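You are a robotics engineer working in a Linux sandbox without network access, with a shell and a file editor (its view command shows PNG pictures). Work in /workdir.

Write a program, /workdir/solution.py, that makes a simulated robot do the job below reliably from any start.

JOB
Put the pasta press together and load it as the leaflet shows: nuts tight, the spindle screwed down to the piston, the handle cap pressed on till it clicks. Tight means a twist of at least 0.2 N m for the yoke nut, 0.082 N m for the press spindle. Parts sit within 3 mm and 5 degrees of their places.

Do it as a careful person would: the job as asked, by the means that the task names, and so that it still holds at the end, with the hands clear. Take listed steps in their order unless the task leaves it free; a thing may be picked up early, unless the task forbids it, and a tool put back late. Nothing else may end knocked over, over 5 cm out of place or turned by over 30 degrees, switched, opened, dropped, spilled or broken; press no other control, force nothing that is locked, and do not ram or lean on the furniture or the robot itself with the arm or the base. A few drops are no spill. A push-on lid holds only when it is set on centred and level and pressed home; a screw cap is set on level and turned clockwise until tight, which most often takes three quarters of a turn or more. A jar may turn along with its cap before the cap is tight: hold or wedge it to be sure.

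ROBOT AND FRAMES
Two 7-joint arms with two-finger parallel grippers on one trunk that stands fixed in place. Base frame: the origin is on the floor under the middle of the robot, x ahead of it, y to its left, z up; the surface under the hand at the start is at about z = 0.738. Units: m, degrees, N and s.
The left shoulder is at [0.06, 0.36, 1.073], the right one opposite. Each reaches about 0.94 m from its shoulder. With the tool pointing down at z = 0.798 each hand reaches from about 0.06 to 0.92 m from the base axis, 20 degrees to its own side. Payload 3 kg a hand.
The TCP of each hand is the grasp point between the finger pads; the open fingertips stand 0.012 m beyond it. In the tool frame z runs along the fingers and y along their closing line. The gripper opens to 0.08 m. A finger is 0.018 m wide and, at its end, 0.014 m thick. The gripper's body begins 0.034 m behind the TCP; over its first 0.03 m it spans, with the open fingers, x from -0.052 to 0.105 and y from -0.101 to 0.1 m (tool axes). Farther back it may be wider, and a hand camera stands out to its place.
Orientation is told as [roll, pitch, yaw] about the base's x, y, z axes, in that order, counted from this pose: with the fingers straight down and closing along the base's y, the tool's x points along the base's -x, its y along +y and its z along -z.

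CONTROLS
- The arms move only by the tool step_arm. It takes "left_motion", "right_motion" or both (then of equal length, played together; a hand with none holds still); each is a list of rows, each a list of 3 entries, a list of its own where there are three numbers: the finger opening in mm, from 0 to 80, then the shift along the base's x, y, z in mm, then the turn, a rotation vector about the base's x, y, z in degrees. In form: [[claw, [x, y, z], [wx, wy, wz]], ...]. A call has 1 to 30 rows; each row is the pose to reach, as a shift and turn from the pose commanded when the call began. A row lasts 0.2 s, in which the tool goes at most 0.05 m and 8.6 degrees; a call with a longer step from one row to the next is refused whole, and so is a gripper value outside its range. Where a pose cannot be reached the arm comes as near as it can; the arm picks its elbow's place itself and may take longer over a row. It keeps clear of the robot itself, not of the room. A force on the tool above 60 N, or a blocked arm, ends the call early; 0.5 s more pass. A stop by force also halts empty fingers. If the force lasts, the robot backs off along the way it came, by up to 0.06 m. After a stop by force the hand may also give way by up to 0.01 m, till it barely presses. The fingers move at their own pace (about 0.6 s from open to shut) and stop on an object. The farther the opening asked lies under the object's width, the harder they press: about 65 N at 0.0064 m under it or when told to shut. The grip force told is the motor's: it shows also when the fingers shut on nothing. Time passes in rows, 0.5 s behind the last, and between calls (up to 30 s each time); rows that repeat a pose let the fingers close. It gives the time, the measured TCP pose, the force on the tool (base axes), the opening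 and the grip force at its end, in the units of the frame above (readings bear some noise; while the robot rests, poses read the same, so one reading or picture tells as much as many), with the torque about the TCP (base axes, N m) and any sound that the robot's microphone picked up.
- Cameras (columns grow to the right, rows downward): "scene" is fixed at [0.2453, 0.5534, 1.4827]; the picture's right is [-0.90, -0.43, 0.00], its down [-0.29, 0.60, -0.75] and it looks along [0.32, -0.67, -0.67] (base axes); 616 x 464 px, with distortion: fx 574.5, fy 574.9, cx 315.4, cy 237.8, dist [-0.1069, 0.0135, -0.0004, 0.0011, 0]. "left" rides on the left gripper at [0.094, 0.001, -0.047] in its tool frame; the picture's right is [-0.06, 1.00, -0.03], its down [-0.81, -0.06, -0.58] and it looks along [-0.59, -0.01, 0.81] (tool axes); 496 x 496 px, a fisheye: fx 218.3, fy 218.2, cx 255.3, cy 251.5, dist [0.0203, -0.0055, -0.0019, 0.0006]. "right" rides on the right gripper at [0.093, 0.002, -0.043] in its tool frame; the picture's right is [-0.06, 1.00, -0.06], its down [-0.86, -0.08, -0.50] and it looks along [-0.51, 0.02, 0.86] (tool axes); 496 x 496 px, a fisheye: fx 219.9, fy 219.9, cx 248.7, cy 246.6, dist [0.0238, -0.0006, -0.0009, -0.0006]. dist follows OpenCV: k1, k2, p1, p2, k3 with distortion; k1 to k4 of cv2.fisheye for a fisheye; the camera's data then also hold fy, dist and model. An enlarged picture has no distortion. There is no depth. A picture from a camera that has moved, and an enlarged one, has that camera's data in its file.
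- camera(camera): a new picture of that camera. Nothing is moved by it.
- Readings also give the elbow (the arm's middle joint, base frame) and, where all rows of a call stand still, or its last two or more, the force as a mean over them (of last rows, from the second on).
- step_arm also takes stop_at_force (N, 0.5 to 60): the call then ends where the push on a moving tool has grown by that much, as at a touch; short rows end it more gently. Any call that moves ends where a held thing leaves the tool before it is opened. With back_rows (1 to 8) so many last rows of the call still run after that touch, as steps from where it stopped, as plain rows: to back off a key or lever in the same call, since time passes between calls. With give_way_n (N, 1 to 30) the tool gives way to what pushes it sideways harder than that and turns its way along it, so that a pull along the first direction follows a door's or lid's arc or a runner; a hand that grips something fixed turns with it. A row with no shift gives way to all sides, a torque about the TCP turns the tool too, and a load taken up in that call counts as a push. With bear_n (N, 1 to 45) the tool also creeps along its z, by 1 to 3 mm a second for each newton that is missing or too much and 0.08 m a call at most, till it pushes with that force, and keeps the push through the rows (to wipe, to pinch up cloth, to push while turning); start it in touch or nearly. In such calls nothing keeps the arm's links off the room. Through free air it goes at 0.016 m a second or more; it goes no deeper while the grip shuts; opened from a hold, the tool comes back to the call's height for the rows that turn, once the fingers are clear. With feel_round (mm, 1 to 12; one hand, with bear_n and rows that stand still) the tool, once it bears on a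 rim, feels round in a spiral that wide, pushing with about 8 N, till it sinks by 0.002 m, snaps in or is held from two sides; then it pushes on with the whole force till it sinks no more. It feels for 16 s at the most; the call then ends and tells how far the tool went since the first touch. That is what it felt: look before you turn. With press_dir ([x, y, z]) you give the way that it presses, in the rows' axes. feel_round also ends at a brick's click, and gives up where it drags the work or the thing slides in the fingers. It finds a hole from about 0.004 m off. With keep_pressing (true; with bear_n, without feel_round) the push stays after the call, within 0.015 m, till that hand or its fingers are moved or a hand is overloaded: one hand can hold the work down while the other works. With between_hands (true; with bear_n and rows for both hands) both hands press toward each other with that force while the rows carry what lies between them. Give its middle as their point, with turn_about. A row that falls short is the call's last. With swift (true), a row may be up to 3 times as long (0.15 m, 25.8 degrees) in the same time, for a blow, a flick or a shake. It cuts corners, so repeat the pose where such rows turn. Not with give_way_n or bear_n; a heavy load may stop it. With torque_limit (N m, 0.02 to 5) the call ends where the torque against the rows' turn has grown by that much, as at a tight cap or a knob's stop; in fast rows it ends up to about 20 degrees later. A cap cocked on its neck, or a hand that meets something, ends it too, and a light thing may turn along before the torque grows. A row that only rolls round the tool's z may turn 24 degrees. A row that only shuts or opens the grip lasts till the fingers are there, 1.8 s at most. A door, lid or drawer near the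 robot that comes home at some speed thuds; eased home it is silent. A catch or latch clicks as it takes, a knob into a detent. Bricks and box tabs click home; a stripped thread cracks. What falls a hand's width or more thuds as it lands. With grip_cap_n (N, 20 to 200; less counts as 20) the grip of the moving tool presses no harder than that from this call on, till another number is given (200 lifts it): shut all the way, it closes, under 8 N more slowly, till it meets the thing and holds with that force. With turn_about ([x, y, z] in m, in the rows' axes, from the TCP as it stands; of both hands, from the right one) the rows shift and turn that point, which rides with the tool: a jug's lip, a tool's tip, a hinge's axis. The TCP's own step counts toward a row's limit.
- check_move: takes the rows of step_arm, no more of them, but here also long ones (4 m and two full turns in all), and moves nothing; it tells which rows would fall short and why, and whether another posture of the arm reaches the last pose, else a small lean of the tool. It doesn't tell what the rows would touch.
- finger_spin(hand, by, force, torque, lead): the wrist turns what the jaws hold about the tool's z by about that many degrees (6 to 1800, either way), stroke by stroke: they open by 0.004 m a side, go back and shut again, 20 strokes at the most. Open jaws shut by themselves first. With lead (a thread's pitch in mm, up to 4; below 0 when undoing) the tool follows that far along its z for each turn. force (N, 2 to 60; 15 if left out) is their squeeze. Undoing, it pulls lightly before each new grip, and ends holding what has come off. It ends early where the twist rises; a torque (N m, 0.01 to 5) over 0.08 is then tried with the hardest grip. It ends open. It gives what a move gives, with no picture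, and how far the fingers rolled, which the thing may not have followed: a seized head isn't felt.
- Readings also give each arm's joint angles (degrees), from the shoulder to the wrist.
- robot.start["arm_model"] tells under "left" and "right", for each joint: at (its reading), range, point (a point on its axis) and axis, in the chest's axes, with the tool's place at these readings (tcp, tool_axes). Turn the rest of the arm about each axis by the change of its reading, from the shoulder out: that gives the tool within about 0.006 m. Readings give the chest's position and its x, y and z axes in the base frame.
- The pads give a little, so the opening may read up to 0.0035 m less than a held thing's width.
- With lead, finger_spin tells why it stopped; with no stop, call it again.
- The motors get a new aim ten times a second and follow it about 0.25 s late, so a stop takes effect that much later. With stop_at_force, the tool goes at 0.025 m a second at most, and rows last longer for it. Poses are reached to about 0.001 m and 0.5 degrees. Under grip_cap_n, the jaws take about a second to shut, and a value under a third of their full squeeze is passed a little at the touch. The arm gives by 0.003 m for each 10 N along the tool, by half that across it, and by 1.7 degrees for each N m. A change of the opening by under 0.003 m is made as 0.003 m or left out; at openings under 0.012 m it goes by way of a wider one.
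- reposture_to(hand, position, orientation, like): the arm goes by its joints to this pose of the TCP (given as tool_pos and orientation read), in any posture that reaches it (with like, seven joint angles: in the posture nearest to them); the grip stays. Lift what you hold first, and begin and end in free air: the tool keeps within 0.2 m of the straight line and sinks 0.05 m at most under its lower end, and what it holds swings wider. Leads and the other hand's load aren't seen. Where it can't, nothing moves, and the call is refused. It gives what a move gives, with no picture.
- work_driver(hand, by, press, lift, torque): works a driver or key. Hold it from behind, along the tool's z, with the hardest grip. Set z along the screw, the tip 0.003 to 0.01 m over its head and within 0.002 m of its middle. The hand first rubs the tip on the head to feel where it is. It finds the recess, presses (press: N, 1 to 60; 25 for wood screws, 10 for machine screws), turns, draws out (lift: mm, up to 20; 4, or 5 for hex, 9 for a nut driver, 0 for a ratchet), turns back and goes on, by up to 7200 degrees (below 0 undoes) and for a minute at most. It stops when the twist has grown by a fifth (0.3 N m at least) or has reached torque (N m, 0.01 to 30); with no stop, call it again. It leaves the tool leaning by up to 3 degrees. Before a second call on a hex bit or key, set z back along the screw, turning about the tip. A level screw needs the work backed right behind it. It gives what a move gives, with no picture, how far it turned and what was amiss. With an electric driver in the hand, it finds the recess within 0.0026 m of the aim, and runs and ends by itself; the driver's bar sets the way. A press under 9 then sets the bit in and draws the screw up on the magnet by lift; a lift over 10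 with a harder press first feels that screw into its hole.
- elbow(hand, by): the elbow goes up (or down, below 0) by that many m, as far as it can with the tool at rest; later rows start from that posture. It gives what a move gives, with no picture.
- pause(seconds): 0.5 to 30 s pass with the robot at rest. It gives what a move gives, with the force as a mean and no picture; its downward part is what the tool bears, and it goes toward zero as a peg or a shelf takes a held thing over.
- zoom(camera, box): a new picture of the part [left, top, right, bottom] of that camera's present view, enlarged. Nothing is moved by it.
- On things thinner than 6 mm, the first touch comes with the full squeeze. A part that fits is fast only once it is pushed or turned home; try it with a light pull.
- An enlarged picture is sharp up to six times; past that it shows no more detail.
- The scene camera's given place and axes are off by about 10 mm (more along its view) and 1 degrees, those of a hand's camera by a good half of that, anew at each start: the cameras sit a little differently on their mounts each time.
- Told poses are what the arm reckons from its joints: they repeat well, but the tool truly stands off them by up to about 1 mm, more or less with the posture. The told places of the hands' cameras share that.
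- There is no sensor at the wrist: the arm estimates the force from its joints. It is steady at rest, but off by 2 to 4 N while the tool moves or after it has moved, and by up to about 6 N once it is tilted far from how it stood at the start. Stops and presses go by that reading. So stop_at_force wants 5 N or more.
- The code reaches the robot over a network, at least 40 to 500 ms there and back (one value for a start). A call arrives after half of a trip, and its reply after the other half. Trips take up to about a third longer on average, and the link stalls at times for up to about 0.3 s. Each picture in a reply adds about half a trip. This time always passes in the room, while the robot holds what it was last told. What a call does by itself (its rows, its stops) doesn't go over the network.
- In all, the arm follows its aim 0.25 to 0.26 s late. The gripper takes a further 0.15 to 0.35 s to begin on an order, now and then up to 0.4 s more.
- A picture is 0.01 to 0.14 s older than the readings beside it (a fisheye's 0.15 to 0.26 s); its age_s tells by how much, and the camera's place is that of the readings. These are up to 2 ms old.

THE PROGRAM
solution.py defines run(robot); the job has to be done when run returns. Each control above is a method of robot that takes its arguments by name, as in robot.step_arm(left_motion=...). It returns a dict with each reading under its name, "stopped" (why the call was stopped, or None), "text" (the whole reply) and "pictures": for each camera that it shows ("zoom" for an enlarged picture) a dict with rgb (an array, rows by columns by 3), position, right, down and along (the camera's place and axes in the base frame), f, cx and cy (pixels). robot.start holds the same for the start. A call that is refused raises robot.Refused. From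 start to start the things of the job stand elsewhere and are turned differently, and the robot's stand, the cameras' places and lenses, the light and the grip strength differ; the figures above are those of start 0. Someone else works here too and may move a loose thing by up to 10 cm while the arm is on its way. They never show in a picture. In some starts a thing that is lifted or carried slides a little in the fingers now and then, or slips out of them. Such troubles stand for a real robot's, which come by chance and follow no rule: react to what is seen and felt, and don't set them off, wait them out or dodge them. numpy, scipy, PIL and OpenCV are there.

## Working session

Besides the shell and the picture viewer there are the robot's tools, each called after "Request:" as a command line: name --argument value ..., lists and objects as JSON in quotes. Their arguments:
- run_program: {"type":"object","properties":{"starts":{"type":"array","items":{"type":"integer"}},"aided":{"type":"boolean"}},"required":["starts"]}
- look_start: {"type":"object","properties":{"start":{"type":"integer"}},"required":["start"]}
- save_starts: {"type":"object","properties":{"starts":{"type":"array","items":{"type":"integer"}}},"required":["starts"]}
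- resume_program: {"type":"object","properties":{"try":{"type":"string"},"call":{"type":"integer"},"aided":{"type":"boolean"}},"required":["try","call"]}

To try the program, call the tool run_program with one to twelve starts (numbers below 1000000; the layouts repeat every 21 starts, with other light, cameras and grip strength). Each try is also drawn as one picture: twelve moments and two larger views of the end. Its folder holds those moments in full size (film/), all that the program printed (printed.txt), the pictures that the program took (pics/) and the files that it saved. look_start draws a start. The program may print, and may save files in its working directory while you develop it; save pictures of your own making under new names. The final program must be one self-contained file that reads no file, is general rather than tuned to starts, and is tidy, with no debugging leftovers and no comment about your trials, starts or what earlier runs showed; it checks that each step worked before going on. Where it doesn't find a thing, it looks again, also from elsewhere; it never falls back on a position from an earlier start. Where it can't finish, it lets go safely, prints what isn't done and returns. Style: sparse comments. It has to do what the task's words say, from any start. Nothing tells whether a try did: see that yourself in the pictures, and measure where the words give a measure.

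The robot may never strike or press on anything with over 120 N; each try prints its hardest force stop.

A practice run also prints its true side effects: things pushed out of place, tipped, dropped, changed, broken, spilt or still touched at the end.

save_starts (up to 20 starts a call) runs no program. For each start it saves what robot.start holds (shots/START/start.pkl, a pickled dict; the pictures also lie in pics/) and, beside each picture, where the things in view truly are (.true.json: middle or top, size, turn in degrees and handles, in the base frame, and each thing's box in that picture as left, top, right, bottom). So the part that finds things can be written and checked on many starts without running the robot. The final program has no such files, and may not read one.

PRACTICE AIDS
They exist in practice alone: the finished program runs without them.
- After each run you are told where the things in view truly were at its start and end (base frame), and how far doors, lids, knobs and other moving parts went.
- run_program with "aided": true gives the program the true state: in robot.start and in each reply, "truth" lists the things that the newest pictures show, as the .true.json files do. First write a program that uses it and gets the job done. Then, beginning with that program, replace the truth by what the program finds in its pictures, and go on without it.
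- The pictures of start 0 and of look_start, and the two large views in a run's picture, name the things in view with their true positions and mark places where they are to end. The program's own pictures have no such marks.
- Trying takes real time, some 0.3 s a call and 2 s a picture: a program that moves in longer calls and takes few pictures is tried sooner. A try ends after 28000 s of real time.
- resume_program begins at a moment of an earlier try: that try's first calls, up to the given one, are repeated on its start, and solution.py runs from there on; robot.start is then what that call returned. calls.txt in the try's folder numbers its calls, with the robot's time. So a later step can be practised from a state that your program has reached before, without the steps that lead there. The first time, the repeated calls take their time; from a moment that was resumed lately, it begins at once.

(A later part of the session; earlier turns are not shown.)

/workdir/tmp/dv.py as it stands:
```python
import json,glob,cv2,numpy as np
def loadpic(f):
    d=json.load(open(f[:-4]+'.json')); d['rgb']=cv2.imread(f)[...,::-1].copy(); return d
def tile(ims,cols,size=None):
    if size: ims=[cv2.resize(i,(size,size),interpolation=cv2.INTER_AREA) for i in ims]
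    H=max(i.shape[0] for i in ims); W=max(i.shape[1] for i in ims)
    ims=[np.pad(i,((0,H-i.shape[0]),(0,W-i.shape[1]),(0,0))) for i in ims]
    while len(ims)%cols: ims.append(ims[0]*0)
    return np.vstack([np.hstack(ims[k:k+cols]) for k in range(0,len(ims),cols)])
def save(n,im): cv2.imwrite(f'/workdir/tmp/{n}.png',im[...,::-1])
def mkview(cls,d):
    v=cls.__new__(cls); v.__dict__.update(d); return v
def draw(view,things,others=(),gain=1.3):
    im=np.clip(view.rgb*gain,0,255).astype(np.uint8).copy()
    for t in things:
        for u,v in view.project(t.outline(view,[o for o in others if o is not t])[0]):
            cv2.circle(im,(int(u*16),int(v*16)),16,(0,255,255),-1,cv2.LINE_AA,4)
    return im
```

```bash
cd /workdir && N=45 W=190 tmp/lg 050_start96 'PICK spindle' 880; ls runs/050_start96; cat runs/050_start96/printed.txt; grep -n "thud" runs/050_start96/log.txt | cut -c1-200; grep -n "PICK spindle" runs/050_start96/log.txt
```

```text
PICK spindle 19.17 right -25 0 [879.18 -44.92 748.39]
 #643 t1548 l 6r c44 [0. 0. 152.7] -> [720.9 254.2 1149.8] F [-0.4 0. -0.8] o 43.7 g 0.1
 #644 t1551 l 14r c44 [-391.2 246. 0.1] -> [330.1 499.8 1150.6] F [-0.2 -0.8 -0.1] o 43.7 g 0.0
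 #645 t1552 l 1r c44 [-0. 0.1 -0.2] -> [330.4 499.7 1150.6] F [-0.3 -1. 0. ] o 43.7 g 0.0
 #646 t1554 r 1r c61 [0. 0. 0.] -> [330. -500. 1150.] F [0.8 0.3 0. ] o 61.1 g 0.0
 #647 t1558 r 19r c61 [518.6 443.1 0. ] -> [848.5 -56.9 1149.9] F [2.2 -1. -1.5] o 61.1 g 0.2
 #648 t1560 r reposture_to -> [849.2 -57.1 1149.8] F [0.9 -1.3 -0.8] o 61.1 g 0.0
 #649 t1562 r 8r c80 [28. 10.7 -251.4] -> [876.7 -45.9 898.5] F [1.4 -1. -1.3] o 79.9 g 0.0
sight spindle [-0.48 -0.18] 0.0 0.29 1.0
 #653 t1567 r 4r c42 [-0.5 -0.3 0. ] -> [876.7 -46.9 898.6] F [2. -0.3 -1. ] o 42.2 g 0.1
 #654 t1571 r 14r c42 [-0.1 0.1 -59.7] S10 -> [875.5 -46.8 838.9] F [1.2 -1.9 1.4] o 42.2 g 0.0
 #655 t1573 r 5r c0 [0. 0. 0.] -> [875.7 -46.7 839.2] F [0.8 -2.8 0. ] o 25.9 g 31.8
opening 25.9 26.22
 #656 t1577 r 13r c0 [0. 0. 50.] S18 -> [876.3 -46.4 888.8] F [0.6 -1.4 -3.1] o 10.7 g 32.0
SET DOWN spindle [560. 179.46 737.62]
 #657 t1578 r 1r c0 [0. 0. 0.] -> [876.3 -46.4 888.7] F [0.6 -1.4 -3.1] o 10.7 g 32.0
 #658 t1582 r 15r c0 [-316.5 222.4 0. ] -> [559.4 176.1 888.9] F [2.7 -2.4 -3.3] o 10.7 g 32.3
 #659 t1584 r reposture_to -> [558.8 177. 889.1] F [0.8 -3. -2.9] o 10.7 g 31.6
 #660 t1585 r 1r c0 [0.1 -0. -15.6] -> [559.3 176.9 873.6] F [0.7 -2.2 -1.4] o 10.7 g 32.1
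TROUBLE <run_path>.Trouble: a part slipped out of the fingers
CHECKPOINT trouble662 call 662
 #663 t1592 r 15r c0 [0. 0. 60.] S18 -> [559.8 175.7 933.5] F [1.7 -0.9 -3.3] o 10.7 g 32.3
 #664 t1594 r 7r c0 [0. 0. 216.8] -> [559.4 175.9 1150.2] F [-0.1 -1.5 -3.1] o 10.7 g 32.1
 #665 t1599 r 19r c0 [-229.4 -676.2 -0.1] -> [329.9 -499.9 1149.8] F [2.7 0.3 -2.3] o 10.7 g 31.9
 #666 t1601 r reposture_to -> [330.1 -499.8 1149.8] F [2.9 -0.4 -1.3] o 10.7 g 31.8
 #667 t1602 r 1r c0 [0. -0. 0.1] -> [330. -499.9 1149.9] F [2.9 -0.6 -1.5] o 10.7 g 32.0
 #668 t1603 l 1r c44 [0. 0. 0.] -> [329.8 499.6 1149.6] F [-0.2 -0.5 0.5] o 43.7 g 0.1
 #669 t1607 l 12r c44 [214.4 -332.7 0.1] -> [544.4 167. 1150.4] F [0. -0.4 1.3] o 43.7 g 0.1
 #670 t1608 l reposture_to -> [544.5 167.2 1150.6] F [-0.7 -1.5 0.7] o 43.7 g 0.1
 #671 t1610 l reposture_to -> [544.7 167.5 1150.2] F [-0.8 -1.6 0.2] o 43.7 g 0.0
 #672 t1612 l 5r c44 [0. 0. -122.6] -> [544.5 167.3 1027. ] F [-0.1 -0.5 0.9] o 43.7 g 0.0
 #673 t1614 l 1r c80 [0. 0. 0.] -> [544.7 167.5 1027.5] F [0.2 -0.4 0.9] o 79.5 g 0.0
 #676 t1617 l 1r c80 [0. 0. 0.2] -> [544.7 167.4 1027.4] F [0.2 -0.3 0.9] o 79.5 g 0.2
 #677 t1620 l 13r c80 [-1.2 24.3 0. ] -> [543.4 191. 1027.3] F [0.3 -2.5 -0.2] o 79.5 g 0.0
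 #678 t1621 l 1r c80 [-0. 0.1 0.1] -> [543.7 192. 1027.4] F [-0.3 -1.3 -0.6] o 79.5 g 0.1
 #681 t1624 l 1r c80 [0. 0. 0.] -> [543.7 191.9 1027.4] F [-0.3 -1.2 -0.6] o 79.5 g 0.1
 #682 t1628 l 14r c80 [24.7 6.6 0. ] -> [567.6 197.9 1027.8] F [-0.1 -1.3 1.5] o 79.5 g 0.0
 #683 t1629 l 1r c80 [0.1 0.1 -0. ] -> [567.6 197.8 1027.8] F [-0.2 -1.2 1.7] o 79.5 g 0.1
 #686 t1632 l 1r c80 [0. 0. 0.] -> [567.6 197.8 1027.8] F [-0.2 -0.9 1.5] o 79.5 g 0.1
 #687 t1636 l 14r c80 [11.5 -21.4 -0. ] -> [579.4 177.1 1027.8] F [0.2 -1.4 1.7] o 79.5 g 0.0
 #688 t1637 l 1r c80 [0. -0.1 -0.1] -> [579.3 177. 1027.8] F [0. -1.3 1.5] o 79.5 g 0.2
stock cap [-0.16 0.06 0. ] 0.97
 fallen? spindle 0 0 [542.24 120.62 795.22] 0.0 0.16 0.12
 fallen? spindle 0 0 [504.74 107.12 795.22] 0.0 0.15 0.09
 fallen? spindle 0 0 [726.74 212.12 795.22] 0.0 0.14 0.0
calls.txt
cp_0.pkl
cp_1.pkl
cp_2.pkl
cp_3.pkl
cp_4.pkl
cp_5.pkl
cp_6.pkl
cp_7.pkl
cp_8.pkl
cp_9.pkl
cp_survey.pkl
cp_trouble1125.pkl
cp_trouble1205.pkl
cp_trouble1206.pkl
cp_trouble1207.pkl
cp_trouble1208.pkl
cp_trouble1209.pkl
cp_trouble1210.pkl
cp_trouble1211.pkl
cp_trouble1212.pkl
cp_trouble206.pkl
cp_trouble371.pkl
cp_trouble662.pkl
film
film.png
final.png
log.txt
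pics
printed.txt
solution.py
views.pkl
Not done: yoke, nut, nut, spindle, handle, cap; the spindle cannot be moved.
394:  #371 t735 l 9r c0 [  0.    0.  210.1]  -> [ 609.1  355.4 1026.6] F [-1.7  0.1  0.4] Mz -0.13 o 20.0 g 0.0 sw -0/0/-19 {'stopped': 'LEFT row 9 ', 'heard': 'thud'}
1006:  #866 t1966 r 1r c80 [0. 0. 0.]  -> [ 807.6 -122.5 1027.4] F [2.3 0.3 1.7] Mz 0.14 o 79.9 g 0.0 sw -0/-0/61 {'heard': 'thud, thud'}
728:PICK spindle 19.17 right -25 0 [879.18 -44.92 748.39]
1314:PICK spindle 7.67 left 0 0 [781.66 208.46 818.31]
```

```bash
cd /workdir && cat src/b_arm.py; sed -n 1,135p src/c_shapes.py
```

```text
# ---------------------------------------------------------------- arms

def attitude(yaw, lean=(0, 0, 0)):
    """Tool axes: fingers down, turned by yaw, then leant by a level rotation vector."""
    return turn(lean) @ yawed(yaw) @ FINGERS_DOWN


def lean_of(axes):
    axis = np.cross(-UP, axes[:, 2])
    return unit(axis) * np.degrees(np.arctan2(np.linalg.norm(axis), -axes[2, 2]))


def yaw_of(axes):
    return heading(-(turn(-lean_of(axes)) @ axes)[:, 0])


def stacked(rows):
    return [np.array(stack) for stack in zip(*rows)]


def rows_between(start, goal, spin, stride, upright):
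    """Rows of position and axes that yaw by spin on the way; upright lets the lean yaw along."""
    yaws = yaw_of(start[1]), yaw_of(start[1]) + spin
    leans = [yawed(-yaw * upright) @ lean_of(axes) for yaw, (_, axes) in zip(yaws, (start, goal))]
    angle = np.hypot(spin, 1.3 * np.linalg.norm(leans[1] - leans[0]))
    count = max(1, int(np.ceil(max(np.linalg.norm(goal[0] - start[0]) / stride, angle / 7.5))))
    pace = np.r_[0.3, 0.7, np.ones(count - 2), 0.7, 0.3] if count > 1 and stride > 5 * MM else np.ones(count)
    rows = []
    for share in np.cumsum(pace) / count:
        pos, yaw, lean = (a + (b - a) * share for a, b in ((start[0], goal[0]), yaws, leans))
        rows.append((pos, attitude(yaw, yawed(yaw * upright) @ lean)))
    return rows


class Arm:
    """One arm with its gripper and camera; pos and axes follow the commanded pose."""

    def __init__(self, robot, readings, side):
        self.robot, self.readings, self.side = robot, readings, side
        self.sign = 1 if side == 'left' else -1
        self.model = {k: np.array(v, float) for k, v in robot.start['arm_model'][side].items()}
        self.shoulder = self.model['point'][0] + readings['chest position']
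        self.pos, self.axes = self.measured()
        self.settled, self.resting = 1, True
        self.claw = 80 * MM
        self.mount = np.zeros(6)
        self.lens = View(robot.start['pictures'][side], self.mount)
        self.bracket = (self.lens.told_pos - self.pos) @ self.axes, self.axes.T @ self.lens.told_axes

    def read(self, name):
        return np.array(self.readings[f'{self.side}_{name}'], float)

    def measured(self):
        spin = Rotation.from_euler('xyz', self.read('orientation'), degrees=True).as_matrix()
        return self.read('tool_pos'), spin @ FINGERS_DOWN

    def call(self, control, **arguments):
        reply = getattr(self.robot, control)(**arguments)
        self.readings.update({k: v for k, v in reply.items() if k != 'pictures'})
        self.readings['sounds'] += str(reply.get('heard') or '')
        return reply

    def trust_readings(self, share=1.0):
        pos, axes = self.measured()
        pos = pos - self.give()
        self.pos = self.pos + share * (pos - self.pos)
        self.axes = turn(share * turn_of(axes @ self.axes.T)) @ self.axes
        if share == 1.0:
            self.settled = 1

    def give(self):
        force = self.read('contact_force')
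        if np.linalg.norm(force) < 4:
            return np.zeros(3)
        return 0.15 * MM * (force + self.axes[:, 2] * (force @ self.axes[:, 2]))

    def play(self, poses, free=True, **options):
        """Runs (position, axes) rows; free tells that the hand ends up touching nothing."""
        rows = [[self.claw / MM, ((p - self.pos) / MM).tolist(), turn_of(a @ self.axes.T).tolist()] for p, a in poses]
        reply = self.call('step_arm', **{f'{self.side}_motion': rows}, **options)
        self.pos, self.axes = poses[-1]
        self.resting = False
        astray = np.linalg.norm(self.measured()[0] - self.give() - self.pos) > 3 * MM
        if reply['stopped'] or astray or {'bear_n', 'give_way_n'} & set(options):
            self.trust_readings()
        elif free:
            self.settled = min(self.settled + 1, 6)
            self.trust_readings(1 / self.settled)
        return reply['stopped']

    def path(self, start, goal, stride=45 * MM, upright=False):
        """Rows from one pose to another, turning the way round that the wrist allows."""
        spin = wrap(yaw_of(goal[1]) - yaw_of(start[1]))
        ways = []
        for angle in (spin, spin - np.copysign(360, spin)):
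            rows = rows_between(start, goal, angle, stride, upright)
            ways.append((wrist_angles(self, *stacked(rows))[0].max() + 5 * len(ways), rows))
            if ways[0][0] < 165:
                break
        return min(ways, key=first)[1]

    def move(self, pos, axes=None, stride=45 * MM, rest=0, **options):
        rows = self.path((self.pos, self.axes), (np.array(pos, float), self.axes if axes is None else axes), stride)
        return self.follow(rows + rows[-1:] * rest, **options)

    def follow(self, rows, **options):
        """Runs any number of rows, and tells why they were stopped, if they were."""
        while rows:
            batch, rows = rows[:22], rows[22:]
            stopped = self.play(self.path((self.pos, self.axes), batch[0])[:-1] + batch, **options)
            pos, axes = batch[-1]
            if stopped or np.linalg.norm(pos - self.pos) > 30 * MM or np.linalg.norm(turn_of(axes @ self.axes.T)) > 12:
                return stopped or 'the arm fell short'
        return None

    def pose_at(self, joints):
        pos, axes = self.model['tcp'], np.eye(3)
        for point, axis, angle in list(zip(self.model['point'], self.model['axis'], joints - self.model['at']))[::-1]:
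            spin = turn(axis * angle)
            pos, axes = point + spin @ (pos - point), spin @ axes
        return pos, axes

    def reposture(self, pos, axes, joints):
        orientation = Rotation.from_matrix(axes @ FINGERS_DOWN).as_euler('xyz', degrees=True)
        with contextlib.suppress(self.robot.Refused):
            self.call('reposture_to', hand=self.side, position=pos.tolist(), orientation=orientation.tolist(),
                      like=joints.tolist())
            self.pos, self.axes, self.settled, self.resting = pos, axes, 3, False

    def raise_elbow(self):
        """Brings the elbow straight up, as the clearances are reckoned, with the tool nearly at rest."""
        def misfit(joints, swivel):
            pos, axes = self.pose_at(joints)
            return np.r_[(pos - here[0]) / MM, 5 * turn_of(axes @ here[1].T), joints[2] - swivel]

        joints = self.read('joint angles')
        here = self.pose_at(joints)
        for swivel in np.linspace(joints[2], 0, int((abs(joints[2]) + 45) / 25))[1:]:
            joints = least_squares(misfit, joints, args=(swivel,)).x
            self.reposture(self.pos, self.axes, joints)

    def untwist(self):
        """Takes a forearm that has rolled over back to its plain posture."""
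        joints = self.read('joint angles')
        if abs(joints[4]) > 120:
            self.reposture(at_height(self.pos, max(self.pos[2], self.shoulder[2])), attitude(heading(self.pos - self.shoulder)),
                           np.r_[joints[:2], 0, joints[3], 0, 75, 0])

    def set_claw(self, opening, rows=1, **options):
        self.claw = float(np.clip(opening, 0, 80 * MM))
        self.play([(self.pos, self.axes)] * rows, free=False, **options)
        return float(self.read('opening'))

    def squeeze(self):
        """The grip force as a mean of several readings."""
        forces = []
        for _ in range(3):
            self.call('pause', seconds=0.5)
            forces.append(self.read('grip_force'))
        return float(np.mean(forces))

    def grasp(self, width, soft):
        """Shuts the jaws; on a soft thing, which a long stroke would crush, only so far that they just hold it."""
        if not soft:
            self.set_claw(0, rows=5)
            return
        wide = self.claw
        for attempt in range(8):
            ready = width + (0.2 - 0.3 * min(attempt, 5)) * MM
            self.set_claw(wide)
            opening = self.set_claw(min(self.set_claw(ready, rows=2), ready) - 2 * MM)
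            if self.squeeze() > 1.3 - 0.06 * attempt:
                break
        self.claw = min(self.claw, opening + MM)

    def nudge(self, step):
        return self.move(self.pos + step, stride=2 * MM, rest=2, free=False)

    def press(self, depth, limit, till_click=False):
        """Presses down by depth, or as far as the limit of force allows, and takes the force off again."""
        start, asked = self.measured()[0], np.zeros(3)
        for _ in range(30):
            short, force = depth - (start - self.measured()[0])[2], self.read('contact_force')
            if short < 0.4 * MM or force[2] > limit or (till_click and self.clicked()):
                break
            step = at_height(0.15 * MM * force * (np.abs(force) > 2), -min(short, (5 if force[2] < limit - 12 else 2) * MM))
            asked += step
            if self.nudge(step):
                break
        slack = self.measured()[0] - start - asked
        if self.read('contact_force')[2] > 3:
            self.move(self.pos + slack, stride=4 * MM, rest=3, free=False)
        self.trust_readings()

    def clicked(self):
        return any(sound in self.readings['sounds'] for sound in ('snap', 'click'))

    def spin(self, angle, lead, torque):
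        """Turns what lies between the fingers, and tells whether the twist rose to the torque."""
        reply = self.call('finger_spin', hand=self.side, by=angle, force=25, lead=lead, torque=torque)
        self.claw, self.resting = float(self.read('opening')), False
        self.trust_readings()
        return 'torque asked' in str(reply['stopped'])

    def camera_at(self, pos, axes):
        self.lens.told_pos, self.lens.told_axes = pos + axes @ self.bracket[0], axes @ self.bracket[1]
        self.lens.remount(self.mount)
        return self.lens

    def come_to_rest(self):
        for _ in range(4):
            if self.resting:
                break
            pos, axes = self.measured()
            self.call('pause', seconds=0.5)
            self.resting = (np.linalg.norm(self.measured()[0] - pos) < 0.2 * MM
                            and np.linalg.norm(turn_of(self.measured()[1] @ axes.T)) < 0.12)

    def enlarge(self, low, high):
        self.come_to_rest()
        box = np.r_[np.maximum(low, 0), np.minimum(high, self.lens.rgb.shape[1::-1])]
        reply = self.call('zoom', camera=self.side, box=[int(round(v)) for v in box])
        return View(reply['pictures']['zoom'], self.mount)

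    def overview(self):
        """A wide picture of what lies under and ahead of the hand."""
        lens = self.camera_at(*self.measured())
        middle = lens.project(lens.pos + lens.axes[:, 2] - UP)
        middle[1] = max(middle[1], lens.centre[1] - 0.3 * lens.focal[1])
        return self.enlarge(middle - 0.6 * lens.focal, middle + 0.6 * lens.focal)

    def zoom(self, centre, radius):
        """An enlarged picture of a ball round a point."""
        lens = self.camera_at(*self.measured())
        sight = unit(centre - lens.pos)
        across = unit(np.cross(lens.axes[:, 1], sight))
        px = lens.project(centre + radius * np.array([across, -across, np.cross(sight, across), np.cross(across, sight)]))
        middle = np.clip((px.min(axis=0) + px.max(axis=0)) / 2, 30, np.array(lens.rgb.shape[1::-1]) - 30)
        half = np.clip(np.ptp(px, axis=0) / 2, 28, 130)
        return self.enlarge(middle - half, middle + half)


# ---------------------------------------------------------------- shapes (mm, before scaling)

def ring(radius, z, x=0, least=12):
    """Edge samples as rows of point and tangent."""
    a = np.linspace(0, 2 * np.pi, int(np.clip(3 * radius, least, 56)), endpoint=False)
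    return np.column_stack([x + radius * np.cos(a), radius * np.sin(a), 0 * a + z, -np.sin(a), np.cos(a), 0 * a])


def line(start, end, step=4):
    start, end = np.array(start, float), np.array(end, float)
    count = max(5, int(np.linalg.norm(end - start) / step))
    points = start + (np.arange(count)[:, None] + 0.5) / count * (end - start)
    return np.column_stack([points, np.tile(unit(end - start), (count, 1))])


def frame(length, width, z, x=0, step=4):
    corners = [(x + a * length / 2, b * width / 2, z) for a, b in ((1, 1), (-1, 1), (-1, -1), (1, -1))]
    return np.vstack([line(corners[k - 1], corners[k], step) for k in range(4)])


def uprights(width, low, high):
    return np.vstack([line((a, b, low), (a, b, high), 2) for a in (-width / 2, width / 2) for b in (-width / 2, width / 2)])


class Solid:
    """A box, or a cylinder along one of the axes."""

    def __init__(self, low, high, axis=None):
        self.middle, self.half = np.add(high, low) / 2, np.subtract(high, low) / 2
        self.axis = axis
        self.across = [k for k in range(3) if k != axis]

    def blocks(self, eye, points):
        origin, ray = eye - self.middle, points - eye + 1e-9
        half = self.half - 0.3
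        ends = np.stack([(-half - origin) / ray, (half - origin) / ray])
        enter, leave = ends.min(axis=0).max(axis=-1), ends.max(axis=0).min(axis=-1)
        if self.axis is not None:
            o, d = origin[self.across], ray[..., self.across]
            square = (d * d).sum(axis=-1)
            nearest = -(d @ o) / square
            inside = nearest ** 2 - (o @ o - half[self.across[0]] ** 2) / square
            spread = np.sign(inside) * np.sqrt(np.abs(inside))
            enter, leave = np.maximum(enter, nearest - spread), np.minimum(leave, nearest + spread)
        return np.maximum(enter, 0) < np.minimum(leave, 1)

    def distance(self, points, beneath):
        """How far points are from the solid and, if beneath, from the space under it."""
        offset = points - self.middle
        above = np.maximum((offset[..., 2] if beneath else np.abs(offset[..., 2])) - self.half[2], 0)
        if self.axis == 2:
            return np.hypot(np.maximum(np.hypot(offset[..., 0], offset[..., 1]) - self.half[0], 0), above)
        x, y = (np.maximum(np.abs(offset[..., k]) - self.half[k], 0) for k in (0, 1))
        return np.sqrt(x * x + y * y + above * above)

    def flanks(self, eye):
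        """The two lines along which a cylinder's side meets the background."""
        if self.axis is None or self.half[self.axis] < 2:
            return []
        along, radius = np.eye(3)[self.axis], self.half[self.across[0]]
        toward = (eye - self.middle) * (1 - along)
        cosine = radius / max(np.linalg.norm(toward), 1e-9)
        if cosine > 0.6:
            return []
        toward, extent = unit(toward), along * self.half
        feet = [self.middle + radius * (cosine * toward + side * np.sqrt(1 - cosine ** 2) * np.cross(along, toward))
                for side in (1, -1)]
        return [line(p - extent, p + extent, 3) for p in feet]


def drum(radius, low, high, x=0):
    return Solid((x - radius, -radius, low), (x + radius, radius, high), 2)


def bar(radius, start, end, z):
    return Solid((start, -radius, z - radius), (end, radius, z + radius), 0)


def block(length, width, low, high, x=0):
    return Solid((x - length / 2, -width / 2, low), (x + length / 2, width / 2, high))


class Shape:
    def __init__(self, solids, edges):
        self.solids, self.edges = solids, np.vstack(edges)
        self.height = max(s.middle[2] + s.half[2] for s in solids)
        self.radius = max(abs(s.middle[0]) + s.half[0] for s in solids)
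        self.breadth = max(s.half[1] for s in solids)
        self.long = self.radius > self.breadth
        flanks = [s.middle + s.half * (x, y, 0) for s in solids if s.axis == 0 for x in (-1, 0, 1) for y in (-1, 1)]
        belts = [ring(s.half[0], s.middle[2] + z * s.half[2], s.middle[0])[::4, :3]
                 for s in solids if s.axis == 2 and s.half[2] > 30 for z in (-0.5, 0, 0.5)]
        self.rim = np.vstack([self.edges[::3, :3], *flanks, *belts])


ROD_X, DECK, ROD_TOP, BOARD = 60, 80, 244, 11.5
SHAPES = {
    'stand': Shape([block(159, 79, 68, DECK - 0.4), block(12, 64, 8, 68, -72), block(12, 64, 8, 68, 72),
                    block(43, 99, 0, 7.6, -88), block(43, 99, 0, 7.6, 88),
                    drum(4, DECK, ROD_TOP - 2, -ROD_X), drum(4, DECK, ROD_TOP - 2, ROD_X)],
                   [frame(159, 79, DECK - 0.4), ring(25.2, DECK), frame(43, 99, 7.6, -88, 6), frame(43, 99, 7.6, 88, 6),
                    ring(3, ROD_TOP, -ROD_X), ring(3, ROD_TOP, ROD_X)]),
    'rods': Shape([drum(3.9, 200, ROD_TOP - 3, x) for x in (-ROD_X, ROD_X)],
                  [ring(2.9, ROD_TOP + 0.4, x, 24) for x in (-ROD_X, ROD_X)]),
    'finger': Shape([block(15, 19, -12, 12.5, 7), block(26, 20, -36, -12, 18)], [frame(15, 19, 12.5, 7)]),
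    'board': Shape([block(170, 60, 0, BOARD), drum(4, BOARD, 41, -60), drum(4, BOARD, 41), drum(12, BOARD, 41, 60)], [frame(170, 60, BOARD)]),
    'die': Shape([drum(24, 0, 15), drum(23, 15, 16)], [ring(23, 16), ring(24, 15), ring(24, 0.5)]),
    'barrel': Shape([drum(29, 0, 16), drum(25, 20, 100)], [ring(25, 100), ring(21, 99), ring(29, 16), ring(29, 0)]),
    'dough': Shape([drum(19, 3, 67), drum(16, 67, 70)], [ring(19, 67), ring(16, 70), ring(19, 3)]),
    'piston': Shape([drum(20.5, 1.5, 36.5), drum(19, 36.5, 38)], [ring(20.5, 36.5), ring(20.5, 1.5)]),
    'pillar': Shape([drum(9, 0, 132)], [ring(9, 132), ring(5.5, 132), ring(9, 0)]),
    'yoke': Shape([block(155.4, 35.4, 0, 15.8), drum(15, 16, 26)],
                  [frame(155.4, 35.4, 15.7), frame(155.4, 35.4, 0.3), ring(15, 26), ring(9.5, 26),
                   ring(4.5, 16, -ROD_X), ring(4.5, 16, ROD_X)]),
    'nut': Shape([drum(14.8, 5, 16), drum(9, 0, 5)], [ring(14.7, 16), ring(4.6, 16), ring(14.8, 5), ring(9, 0), ring(4.6, 0)]),
    'spindle': Shape([drum(6, 0, 16), drum(7.7, 16, 80), drum(13.8, 80, 98), block(12, 12, 98, 113), drum(3, 114, 123)],
                     [ring(13.8, 98), ring(13.8, 80), ring(6, 0.5), ring(2.2, 123),
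                      frame(12, 12, 113, step=2), frame(12, 12, 98, step=2), uprights(12, 98, 113)]),
    'handle': Shape([drum(16, 0, 16), bar(5, -30, -16, 8), bar(5, 16, 30, 8), bar(8, -79, -31, 8), bar(8, 31, 79, 8)],
                    [ring(16, 16), ring(16, 0), frame(15, 15, 16, step=2)]),
    'cap': Shape([drum(11, 0, 15), drum(7, 19, 20)], [ring(10.8, 15), ring(10.8, 0), ring(7, 20), ring(4.3, 0), ring(3.2, 0.2)]),
}
SLANTS = {'spindle': 84.5, 'barrel': 92.7}


class Thing:
    """A shape somewhere in the room; pos is the middle of its foot."""

    def __init__(self, kind, scale, pos, axes=None):
        self.kind, self.shape, self.scale = kind, SHAPES[kind], scale
        self.pos, self.axes = np.array(pos, float), np.eye(3) if axes is None else axes
        self.score = 0.0
```

```bash
cd /workdir && cat src/e_body.py | sed -n 85,175p; sed -n 1,150p src/f_plan.py
```

```text
def hand_balls(arm, opening):
    """Balls that fill the hand, those of the fingers first."""
    finger = FINGER + (0, opening / 2, 0, 0)
    camera = arm.bracket[0] / MM - 14 * arm.bracket[1][:, 2]
    return np.vstack([finger, finger * (1, -1, 1, 1), PALM, balls(camera - (0, 9, 0), camera + (0, 9, 0), 2, 24)])


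def placed(ball_rows, origins, axes):
    return origins[..., None, :] + ball_rows[:, :3] @ np.swapaxes(axes, -1, -2)


def dot(a, b):
    return (a * b).sum(axis=-1, keepdims=True)


def arm_frames(arm, pos, axes):
    """The wrist's middle and the axes of wrist and forearm, elbow up, for stacks of tool poses."""
    pointing = axes[..., 2]
    flange = pos - 0.207 * pointing
    forearm = (flange - arm.shoulder) * [1, 1, 0]
    radial = np.cross(pointing, unit(np.cross(UP, forearm)))
    for _ in range(4):
        outward = unit(forearm - pointing * dot(forearm, pointing) + radial * np.maximum(0.35 - dot(forearm, radial), 0))
        wrist = flange - 0.088 * outward
        line_out = wrist - arm.shoulder
        span = np.linalg.norm(line_out, axis=-1, keepdims=True)
        bend = np.arccos(np.clip((span ** 2 + 0.3928 ** 2 - 0.3266 ** 2) / (2 * 0.3928 * span), -1, 1)) + 0.21
        forearm = unit(line_out) * np.cos(bend) - unit(np.cross(line_out, np.cross(UP, line_out))) * np.sin(bend)
    hinge = np.cross(outward, pointing)
    return wrist, *(np.stack([x, -arm.sign * hinge, np.cross(x, hinge)], axis=-1) for x in (outward, forearm))


def stretch(arm, pos, axes):
    return np.linalg.norm(arm_frames(arm, pos, axes)[0] - arm.shoulder, axis=-1)


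def within_reach(arm, pos, axes):
    """The position drawn in toward the shoulder as far as the arm's length asks."""
    inward = unit(at_height(arm.shoulder - pos, 0))
    for _ in range(4):
        pos = pos + inward * max(0.0, stretch(arm, pos, axes) - ARM_SPAN - 1.5 * MM)
    return pos


def wrist_angles(arm, pos, axes, frames=None):
    """How far the last joint is from the middle of its range, and about how far the forearm is twisted."""
    wrist, wrist_axes, forearm_axes = frames or arm_frames(arm, pos, axes)
    back = np.einsum('ni,nij->nj', -axes[:, :, 0], wrist_axes)
    normal = unit(np.cross(UP, wrist - arm.shoulder))
    aside, under = (dot(axes[:, :, 2], way)[:, 0] for way in (normal, np.cross(normal, forearm_axes[:, :, 0])))
    return (np.abs(wrap(45 - np.degrees(np.arctan2(back[:, 1], back[:, 0])))),
            np.degrees(np.arctan2(np.maximum(np.abs(aside) - 0.1, 0), np.maximum(under, 0) + 0.01)))


def underside(arm, axes):
    """How far the hand's lowest point, but for the fingers, lies under the TCP."""
    hand = hand_balls(arm, 0)[2 * len(FINGER):]
    return (hand[:, 3] - axes[..., 2, :] @ hand[:, :3].T).max(axis=-1)


def body_room(bench, arm, pos, axes, opening, sway=0.0):
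    """The room of each ball of hand, wrist and swaying forearm, for stacks of tool poses."""
    wrist, wrist_axes, forearm_axes = arm_frames(arm, pos, axes)
    bodies = ((hand_balls(arm, opening), pos, axes), (WRIST, wrist, wrist_axes), (FOREARM + (0, 0, 0, sway), wrist, forearm_axes))
    return bench.room(np.concatenate([placed(*body) for body in bodies], axis=1),
                      np.concatenate([body[0][:, 3] for body in bodies]))


def pose_costs(bench, arm, pos, axes, opening, rise):
    """How awkward each pose is, with the way up from it; infinite where it cannot be used."""
    wrist, wrist_axes, forearm_axes = arm_frames(arm, pos, axes)
    span = np.maximum(np.linalg.norm(wrist - arm.shoulder, axis=1), stretch(arm, pos + rise * UP, axes))
    roll, twisted = wrist_angles(arm, pos, axes, (wrist, wrist_axes, forearm_axes))
    flex = dot(wrist_axes[:, :, 0], forearm_axes[:, :, 0])[:, 0]
    costs = (50 * np.maximum(span - 0.67, 0) + np.maximum(roll - 110, 0) / 12 + roll / 300
             + 8 * np.maximum(0.3 - flex, 0) + np.maximum(twisted - 35, 0) / 10)
    for spot, closing in bench.snags:
        costs += 12 * (np.linalg.norm((pos - spot)[:, :2], axis=1) < 15 * MM) * (axes[:, :, 1] @ closing) ** 8
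    usable = ((span < ARM_SPAN) & (np.linalg.norm((wrist - arm.shoulder)[:, :2], axis=1) > 0.24) & (roll < 142) & (flex > -0.3)
              & (twisted < 78) & (np.minimum(pos[:, 2] - underside(arm, axes), wrist[:, 2] - 0.13) > bench.table + 3.5 * MM))
    tips = hand_balls(arm, opening)[:2 * len(FINGER)]
    usable &= (placed(tips, pos, axes)[..., 2] - tips[:, 3]).min(axis=1) > bench.table
    for point in (pos, wrist):
        usable &= np.linalg.norm((point - REST * (1, -arm.sign, 1))[:, :2], axis=1) > 0.31
    costs[~usable] = np.inf
    if usable.any():
        room = body_room(bench, arm, pos[usable], axes[usable], opening) / MM
        fingers, rest = (part.min(axis=1) for part in np.hsplit(room, [2 * len(FINGER)]))
        costs[usable] += np.where((fingers > 1) & (rest > 4), 12 / np.maximum(fingers + 2, 1) + 80 / np.maximum(rest, 1), np.inf)
    return costs


# ---------------------------------------------------------------- planning

# Per kind: the width between the jaws, and how far over the foot the fingertips end.
GRIPS = {'die': (48, 7), 'barrel': (50, 76), 'dough': (38, 50), 'piston': (41, 23.5), 'pillar': (18, 112),
         'yoke': (36, 3), 'nut': (30, 4), 'spindle': (28, 81), 'handle': (24, 3), 'cap': (22, 4)}
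# Per kind that can lie on its side: how far from the foot it is gripped then, and at what lean it drops upright.
SIDE_GRIPS = {'die': ([8], 35), 'barrel': ([84, 50], 0), 'dough': ([54, 35], 0), 'piston': ([23], 18), 'nut': ([8], 35),
              'pillar': ([104, 120, 85, 66, 47, 28, 12], 0), 'spindle': ([89, 62, 35], 0), 'cap': ([8], 25)}
# In the leaflet's order: what the part goes on to, where along the stand, the foot's height on entering, when let go
# and when home, and how much higher it may be let go.
Step = namedtuple('Step', 'kind guide x entry down home slack', defaults=[2.5])
STEPS = [Step('die', 'stand', 0, DECK, 74, 74),
         Step('barrel', 'stand', 0, 92, DECK, DECK),
         Step('dough', 'barrel', 0, 180, 135, 90, 10),
         Step('piston', 'barrel', 0, 180, 160.5, 160, 14),
         Step('pillar', 'rods', -ROD_X, ROD_TOP, 92, DECK, 30),
         Step('pillar', 'rods', ROD_X, ROD_TOP, 92, DECK, 30),
         Step('yoke', 'rods', 0, ROD_TOP, 212, 212),
         Step('nut', 'rods', -ROD_X, ROD_TOP, 238, 230.5),
         Step('nut', 'rods', ROD_X, ROD_TOP, 238, 230.5),
         Step('spindle', 'yoke', 0, 238, 224, 198.5, 6),
         Step('handle', 'spindle', 0, 322, 296.5, 296.5),
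         Step('cap', 'handle', 0, 322, 314, 312.5)]
SCREWED = ('nut', 'spindle')
AWKWARD, REGRIP = 25, 35
Route = namedtuple('Route', 'cost hold taken put')
NO_ROUTE = Route(np.inf, None, None, None)


def symmetric_axes(thing, step):
    """The thing's axes, turned by the angles that make no difference."""
    return thing.axes @ all_yaws(360 if thing.lying else 180 if thing.shape.long else step)


class Hold:
    """A way to hold a part: the tool tilted about its closing line, at a site along the part."""

    def __init__(self, arm, kind, scale, tilt=0, site=0):
        self.arm, self.kind, self.tilt, self.site = arm, kind, tilt, site
        width, tips = GRIPS[kind]
        self.width = (16 if kind == 'handle' and site else width) * scale
        self.opening = self.width + 16 * MM
        lean = np.radians(abs(tilt))
        self.point = np.array([site * scale, 0, tips * scale + (12 * np.cos(lean) + 9 * np.sin(lean)) * MM])
        self.axes = turn([0, tilt, 0]) @ FINGERS_DOWN
        if tips < 10 or kind == 'spindle':
            self.point[:2] -= 7 * MM * self.axes[:2, 2]
        self.cost = abs(tilt) / 3 + bool(tilt) + (site / 25) ** 2

    def pose(self, foot, part_axes):
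        return foot + part_axes @ self.point, part_axes @ self.axes

    def costs(self, bench, foot, choices, rise):
        return pose_costs(bench, self.arm, *self.pose(foot, choices), self.opening, rise)

    def choices(self, thing, step):
        return symmetric_axes(thing, step)

    def easiest(self, bench, thing, rise=40 * MM, step=5):
        """The least cost of holding the thing where it is, and its axes that go with that."""
        choices = self.choices(thing, step)
        costs = self.costs(bench, thing.pos, choices, rise)
        return costs.min(), choices[costs.argmin()]


class SideHold(Hold):
    """A way to hold a part that lies on its side: the tool tilted from its top end, the camera either way."""

    def __init__(self, arm, kind, scale, tilt, yaw, height):
        super().__init__(arm, kind, scale)
        self.width = 2 * scale * max(s.half[0] for s in SHAPES[kind].solids if abs(s.middle[2] - height) < s.half[2])
        self.opening = self.width + 14 * MM
        self.axes = turn([0, -tilt, 0]) @ yawed(yaw) @ FINGERS_DOWN
        tips = np.abs(self.axes[0]) @ (9, 0, 12) * MM
        self.point = np.array([min(0, self.width / 2 - tips - 2.5 * MM), 0, height * scale])
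        if self.width > 20 * MM:
            self.point -= 4 * MM * self.axes[:, 2]
        self.cost = abs(min(tilt, 180 - tilt) - 58) / 10 + 3 * (height != SIDE_GRIPS[kind][0][0])
        hand = hand_balls(arm, self.width)[2 * len(FINGER):]
        self.room = (Thing(kind, scale, np.zeros(3)).distance(placed(hand, self.point, self.axes), False) - hand[:, 3]).min()

    def choices(self, thing, step):
        return all_yaws(360 if thing.lying else step) @ thing.axes


@functools.cache
def side_holds(arms, kind, scale):
    ways = [SideHold(arm, kind, scale, tilt, yaw, height)
            for arm in arms for tilt in range(34, 147, 8) for yaw in (0, 180) for height in SIDE_GRIPS[kind][0]]
    return sorted((hold for hold in ways if hold.room > 0), key=lambda hold: hold.cost)


@functools.cache
def holds(arms, kind, scale, tilts=range(-40, 41, 5)):
    """The ways to hold a part that keep the hand off the table, the plainest first."""
    sites = {'yoke': (0, 45, -45), 'handle': (0, 45, -45, 68, -68)}
    ways = [Hold(arm, kind, scale, tilt, site) for arm in arms for tilt in tilts for site in sites.get(kind, [0])]
    return sorted((h for h in ways if h.point[2] - underside(h.arm, h.axes) > 3.5 * MM), key=lambda h: h.cost)


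@functools.cache
def upturned_holds(arms, kind, scale):
    ways = [copy.copy(hold) for hold in holds(arms, kind, scale)]
    for hold in ways:
        hold.point, hold.axes = at_height(hold.point, SHAPES[kind].height * scale - hold.point[2]), turn([180, 0, 0]) @ hold.axes
    return ways


def ways_to_hold(arms, part):
    return (side_holds if part.lying else upturned_holds if part.slant else holds)(arms, part.kind, part.scale)


def seated(stand, step, height):
    return Thing(step.kind, stand.scale, stand.world([step.x, 0, height]), stand.axes)


def hover(step):
    """The height from which the camera sees past the held part to what it goes on to."""
    return step.entry + (30 if step.kind == 'yoke' else 12)


def mounting(bench, step):
    """A function that tells what it costs to mount a part with a given hold, and with which axes."""
    goal = seated(bench.stand, step, step.down)
    rise = (hover(step) - step.down) * goal.scale
    goals = [(0, goal)]
    if step.kind == 'handle':
        square = next(part for part in bench.parts if part.kind == 'spindle')
        goals = [(extra, goal.moved(goal.pos, yawed(extra) @ square.axes)) for extra in (0, 90)]

    @functools.cache
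    def cost(hold):
        if hold.site or (hold.tilt and step.kind in SCREWED):
            return np.inf, None
        if step.kind not in SCREWED:
            ways = [(extra, *hold.easiest(bench, there, rise)) for extra, there in goals]
            return min(((extra + least, axes) for extra, least, axes in ways), key=first)
        choices = symmetric_axes(goal, 10)
        costs = hold.costs(bench, goal.pos, choices, rise)
        swept = np.max([np.roll(costs, k) for k in range(-6, 7)], axis=0)
        return swept.min(), choices[swept.argmin()]
    return cost


def way_out(bench, part):
    """The shortest level shift that frees a part from under the stand, or None."""
    rim = part.rim
    if bench.stand.distance(rim).min() > 3 * MM or bench.stand.local(part.middle)[2] > DECK:
```

```bash
cd /workdir && ls runs/050_start96/pics | awk -F_ '$1>=640 && $1<=680' | tr '\n' ' '; cat tmp/show.py; C=2500 tmp/ev 050_start96 1050 1215 | cut -c1-900; ls runs/050_start96/film
```

```text
640_zoom.json 640_zoom.png 646_zoom.json 646_zoom.png 659_zoom.json 659_zoom.png 660_zoom.json 660_zoom.png 665_zoom.json 665_zoom.png 666_zoom.json 666_zoom.png 671_zoom.json 671_zoom.png 672_zoom.json 672_zoom.png """show.py RUN call [call...] -> tmp/a.png (zoom pictures by call number)"""
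import sys,re,glob,cv2,numpy as np
sys.path.insert(0,'/workdir/tmp')
from dv import *
def rundir(run): return glob.glob(f'/workdir/runs/{run}' if '_' in run else f'/workdir/runs/{run}_*')[0]
def zooms(run):
    d=rundir(run)
    calls=[int(x) for x in re.findall(r'#(\d+) zoom',open(d+'/log.txt').read())]
    return dict(zip(calls[::-1],sorted(glob.glob(d+'/pics/*_zoom.png'),key=lambda f:-int(f.split('/')[-1].split('_')[0]))))
if __name__=='__main__':
    ims=[]
    for a in sys.argv[1:]:
        if a[0]=='0' or '_' in a: Z=zooms(a); continue
        im=np.clip(loadpic(Z[int(a)])['rgb']*1.4,0,255).astype(np.uint8); cv2.putText(im,a,(5,25),0,0.8,(0,255,0),2); ims.append(im)
    n=len(ims); T=tile(ims,min(n,4 if n>6 or n==4 else 3)); k=min(1,1500/T.shape[1])
    save('a',cv2.resize(T,None,fx=k,fy=k,interpolation=cv2.INTER_AREA))
in hand nut [0.04 -0.08 -0.19] -0.32 0.59 0|foot [0.15 -0.01 -0.51]|sight nut [-0.23 0.03] 0.0 0.58 1.0|raking budget left 399 43.39
PICK nut 6.33 left 0 0 [746.29 144.12 953.49]|sight nut [-0.66 0.7 ] 0.0 0.6 1.0|opening 27.4 28.1|in hand nut [1.21 0.01 0.65] 0.13 0.55 0|SET DOWN nut [640. -20.54 737.62]|in hand nut [0.13 0.05 -0.06] 0.22 0.58 0|foot [0.44 -0.46 -0.03]|sight nut [0.02 -0.18] 0.0 0.59 1.0|raking budget left 399 43.39
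PICK yoke 6.51 left 0 0 [733.9 198.93 936.17]|sight yoke [-0.02 0.11] -0.26 0.49 0.95|opening 33.7 33.72|in hand yoke [-1.13 0.09 0.1 ] 0.39 0.56 0|SET DOWN yoke [520. 339.46 737.62]|in hand yoke [1.24 -0.41 -0.32] 0.18 0.55 0|foot [-0.15 -0.39 -0.34]|sight yoke [0.91 0.33] 0.14 0.45 1.0|RIGHTING spindle 7.67 0 inf
PICK spindle 7.67 left 0 0 [781.66 208.46 818.31]|sight spindle [-6.66 -1.74] -1.64 0.2 1.0|opening 0.0 25.85|TROUBLE the spindle is not where it was| poses [(84.5, 0.14), (84.5, 0.11), (84.5, 0.1), (0, 0.1)] leaning 84.5 0.32 [-82.45 0.12 -7.55] -0.44|FOUND spindle 84.5 [721.67 55.37 754.49] 102.17 0.31 0.32| poses [(84.5, 0.46), (84.5, 0.44), (0, 0.24), (84.5, 0.22)] leaning 84.5 0.48 [-89.9 0. -0.1] -0.47|FOUND spindle 84.5 [549.71 326.96 748.74] 31.21 0.47 0.46|RIGHTING spindle inf None inf|TROUBLE the spindle cannot be moved|RIGHTING spindle inf None inf|TROUBLE the spindle cannot be moved|RIGHTING spindle inf None inf|TROUBLE the spindle cannot be moved|RIGHTING spindle inf None inf|TROUBLE the spindle cannot be moved|RIGHTING spindle inf None inf|TROUBLE the spindle cannot be moved|RIGHTING spindle inf None inf|TROUBLE the spindle cannot be moved|RIGHTING spindle inf None inf|TROU
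00_0s.png
01_55s.png
02_138s.png
03_244s.png
04_389s.png
05_740s.png
06_916s.png
07_1315s.png
08_1668s.png
09_2052s.png
10_2864s.png
11_3049s.png
```

View /workdir/runs/050_start96/film.png

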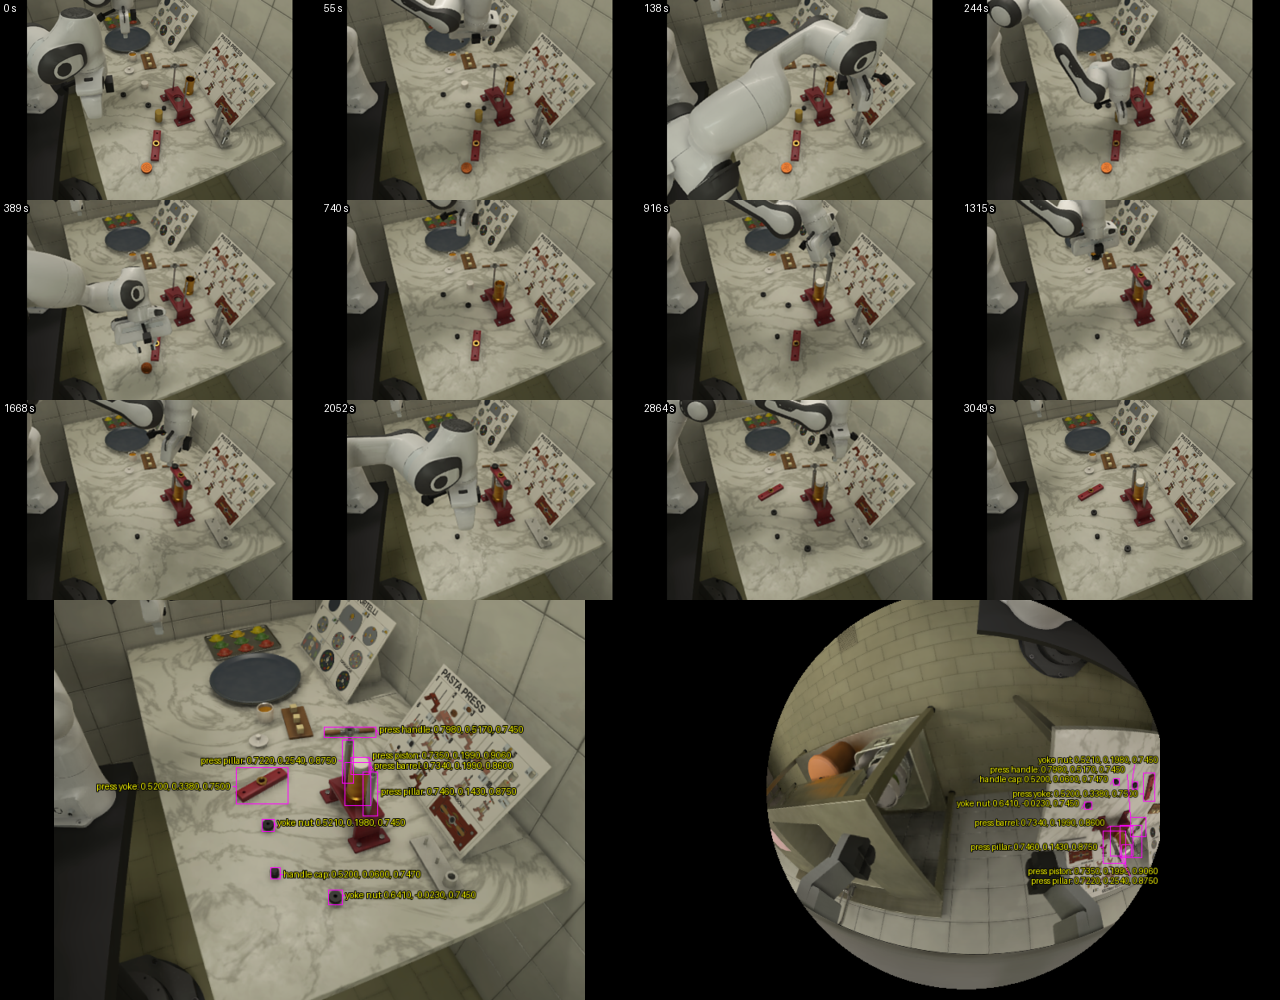

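```bash
cd /workdir && N=32 W=170 tmp/lg 050_start74 528 560; C=900 tmp/ev 050_start74 'PICK cap' 99999 | tail -c 900
```

```text
 #528 t1103 l 4r c0 [0. 0.3 -7.1] S18 -> [700.5 358.2 989.9] F [-0.8 0.3 0.5] o 27.3 g 32.1
 #529 t1105 l 17r c0 [-0. 0. -15.4] S7 -> [701.1 358.6 981.8] F [-0.1 -0.8 -0.3] o 26.1 g 31.9 TOUCH
 #530 t1107 l 4r c0 [0. 0. -2.7] -> [701.1 358.6 981.8] F [-1.9 -0.6 3.4] o 26.1 g 31.4
 #531 t1108 l 4r c0 [0. 0. -2.7] -> [701.1 358.6 981.7] F [-3.7 -0.7 8.7] o 26.1 g 32.2
 #532 t1110 l 4r c0 [-0.6 0. -2. ] -> [701.1 358.6 981.7] F [-2.1 -1.2 11.9] o 26.1 g 32.3
 #533 t1111 l 4r c0 [-0.3 0. -2. ] -> [701. 358.6 981.7] F [-3.2 -1.1 15.2] o 26.1 g 31.9
 #534 t1113 l 4r c0 [-0.5 0. -2. ] -> [701. 358.6 981.6] F [0.8 0.3 17.7] o 26.1 g 31.5
 #535 t1114 l 4r c0 [0. 0. -2.] -> [701. 358.6 981.6] F [0.3 0.4 20.7] o 26.1 g 32.5
 #536 t1116 l 7r c0 [1.2 0. 13.3] -> [701. 358.6 981.6] F [2.7 -1.3 -0.8] o 26.1 g 32.0
foot [60.22 -0.77 240.64] 238 True
 #537 t1118 l 5r c0 [0. 0. 14.7] S18 -> [701.1 358.5 981.8] F [-1.8 -0.9 0.8] o 26.1 g 32.5 TOUCH
 #538 t1119 l 3r c0 [-0.4 -0.2 0.2] -> [701.1 358.5 981.8] F [2.9 -1.2 -2.5] o 26.1 g 32.4
 #539 t1121 l 5r c0 [0. 0. 14.4] S18 -> [701.1 358.5 981.9] F [2. -1.8 -1.5] o 26.1 g 32.4 TOUCH
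 #540 t1122 l 3r c0 [0.4 -0.4 -0.3] -> [701.1 358.5 981.9] F [0.6 1.4 -0.5] o 26.1 g 32.3
 #541 t1123 l 5r c0 [0. 0. 14.7] S18 -> [701.1 358.5 981.9] F [0. -0.5 -2.7] o 26.1 g 31.5 TOUCH
 #542 t1125 l 3r c0 [0. -0.1 -0.5] -> [701.1 358.5 981.9] F [-1.6 -0.6 0.3] o 26.1 g 32.2
 #543 t1126 l 5r c0 [0. 0. 15.] S18 -> [701.1 358.5 982. ] F [-0.7 -1.1 -3.4] o 26.1 g 32.0 TOUCH
 #544 t1128 l 3r c0 [-0.1 -0.2 -0.7] -> [701.1 358.5 982. ] F [5.2 -1.3 -2.8] o 26.1 g 31.7
 #545 t1129 l 5r c0 [0. 0. 15.] S18 -> [701.1 358.5 982. ] F [-1. -1.1 -2.5] o 26.1 g 32.3 TOUCH
 #546 t1130 l 3r c0 [-0.2 -0.2 -0.5] -> [701.1 358.5 982. ] F [0.6 -1.1 -0.7] o 26.1 g 32.0
 #547 t1132 l 5r c0 [0. 0. 14.8] S18 -> [701.1 358.5 982.1] F [4.2 -1.3 -4. ] o 26.1 g 31.7 TOUCH
 #548 t1133 l 3r c0 [0.8 -0.3 -0.8] -> [701.1 358.5 982.1] F [1.2 2. -1.6] o 26.1 g 31.8
TROUBLE <run_path>.Trouble: the left hand is caught
CHECKPOINT trouble548 call 548
 #549 t1135 l 4r c45 [0. 0. 0.] -> [700.6 357.3 982.2] F [-0.9 -0.2 -0.3] o 45.2 g 0.1
 #550 t1137 l 8r c45 [0. 0. 29.7] S18 -> [700.7 357.6 1011.7] F [-0.9 -0.4 -0.2] o 45.2 g 0.1
 #551 t1141 l 15r c45 [0. 0. 60.] S18 -> [700.5 357.5 1071.6] F [-1.4 0.4 -1.3] o 45.2 g 0.0
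PICK nut 5.4 left 0 0 [700.92 357.98 966.45]
 #552 t1142 l 1r c45 [0. 0. 0.] -> [700.5 357.5 1071.5] F [-1.3 0.4 -1.2] o 45.2 g 0.0
 #553 t1143 l 2r c45 [0.1 -0. 0.1] -> [700.5 357.6 1071.5] F [-1.2 0.4 -1.4] o 45.2 g 0.0
 #554 t1145 l 4r c80 [0.1 0.1 -54.9] -> [700.8 357.9 1016.4] F [-0.9 -0.1 0.3] o 80.0 g 0.1
sight nut [-1.11 1.74] 0.0 0.55 1.0
PICK cap 5.8 left 0 0 [472.78 118.16 735.47]|sight cap [-0.66 0.13] 0.0 0.53 1.0|opening 20.3 21.07|in hand cap [-0. -0.35 0.05] 0.4 0.43 0|guide [-1.01 -0.09 0.25] 0.0 0.5|foot [0.82 0.04 321.85] 314 True|in hand cap [0.07 -0.24 0.1 ] 0.4 0.46 0|guide [-0.93 0.09 0.22] 0.0 0.5|foot [0.86 -0.38 315.49] 314 True|gauge cap [-0.11 0. 314. ] 312.5 0.4
```

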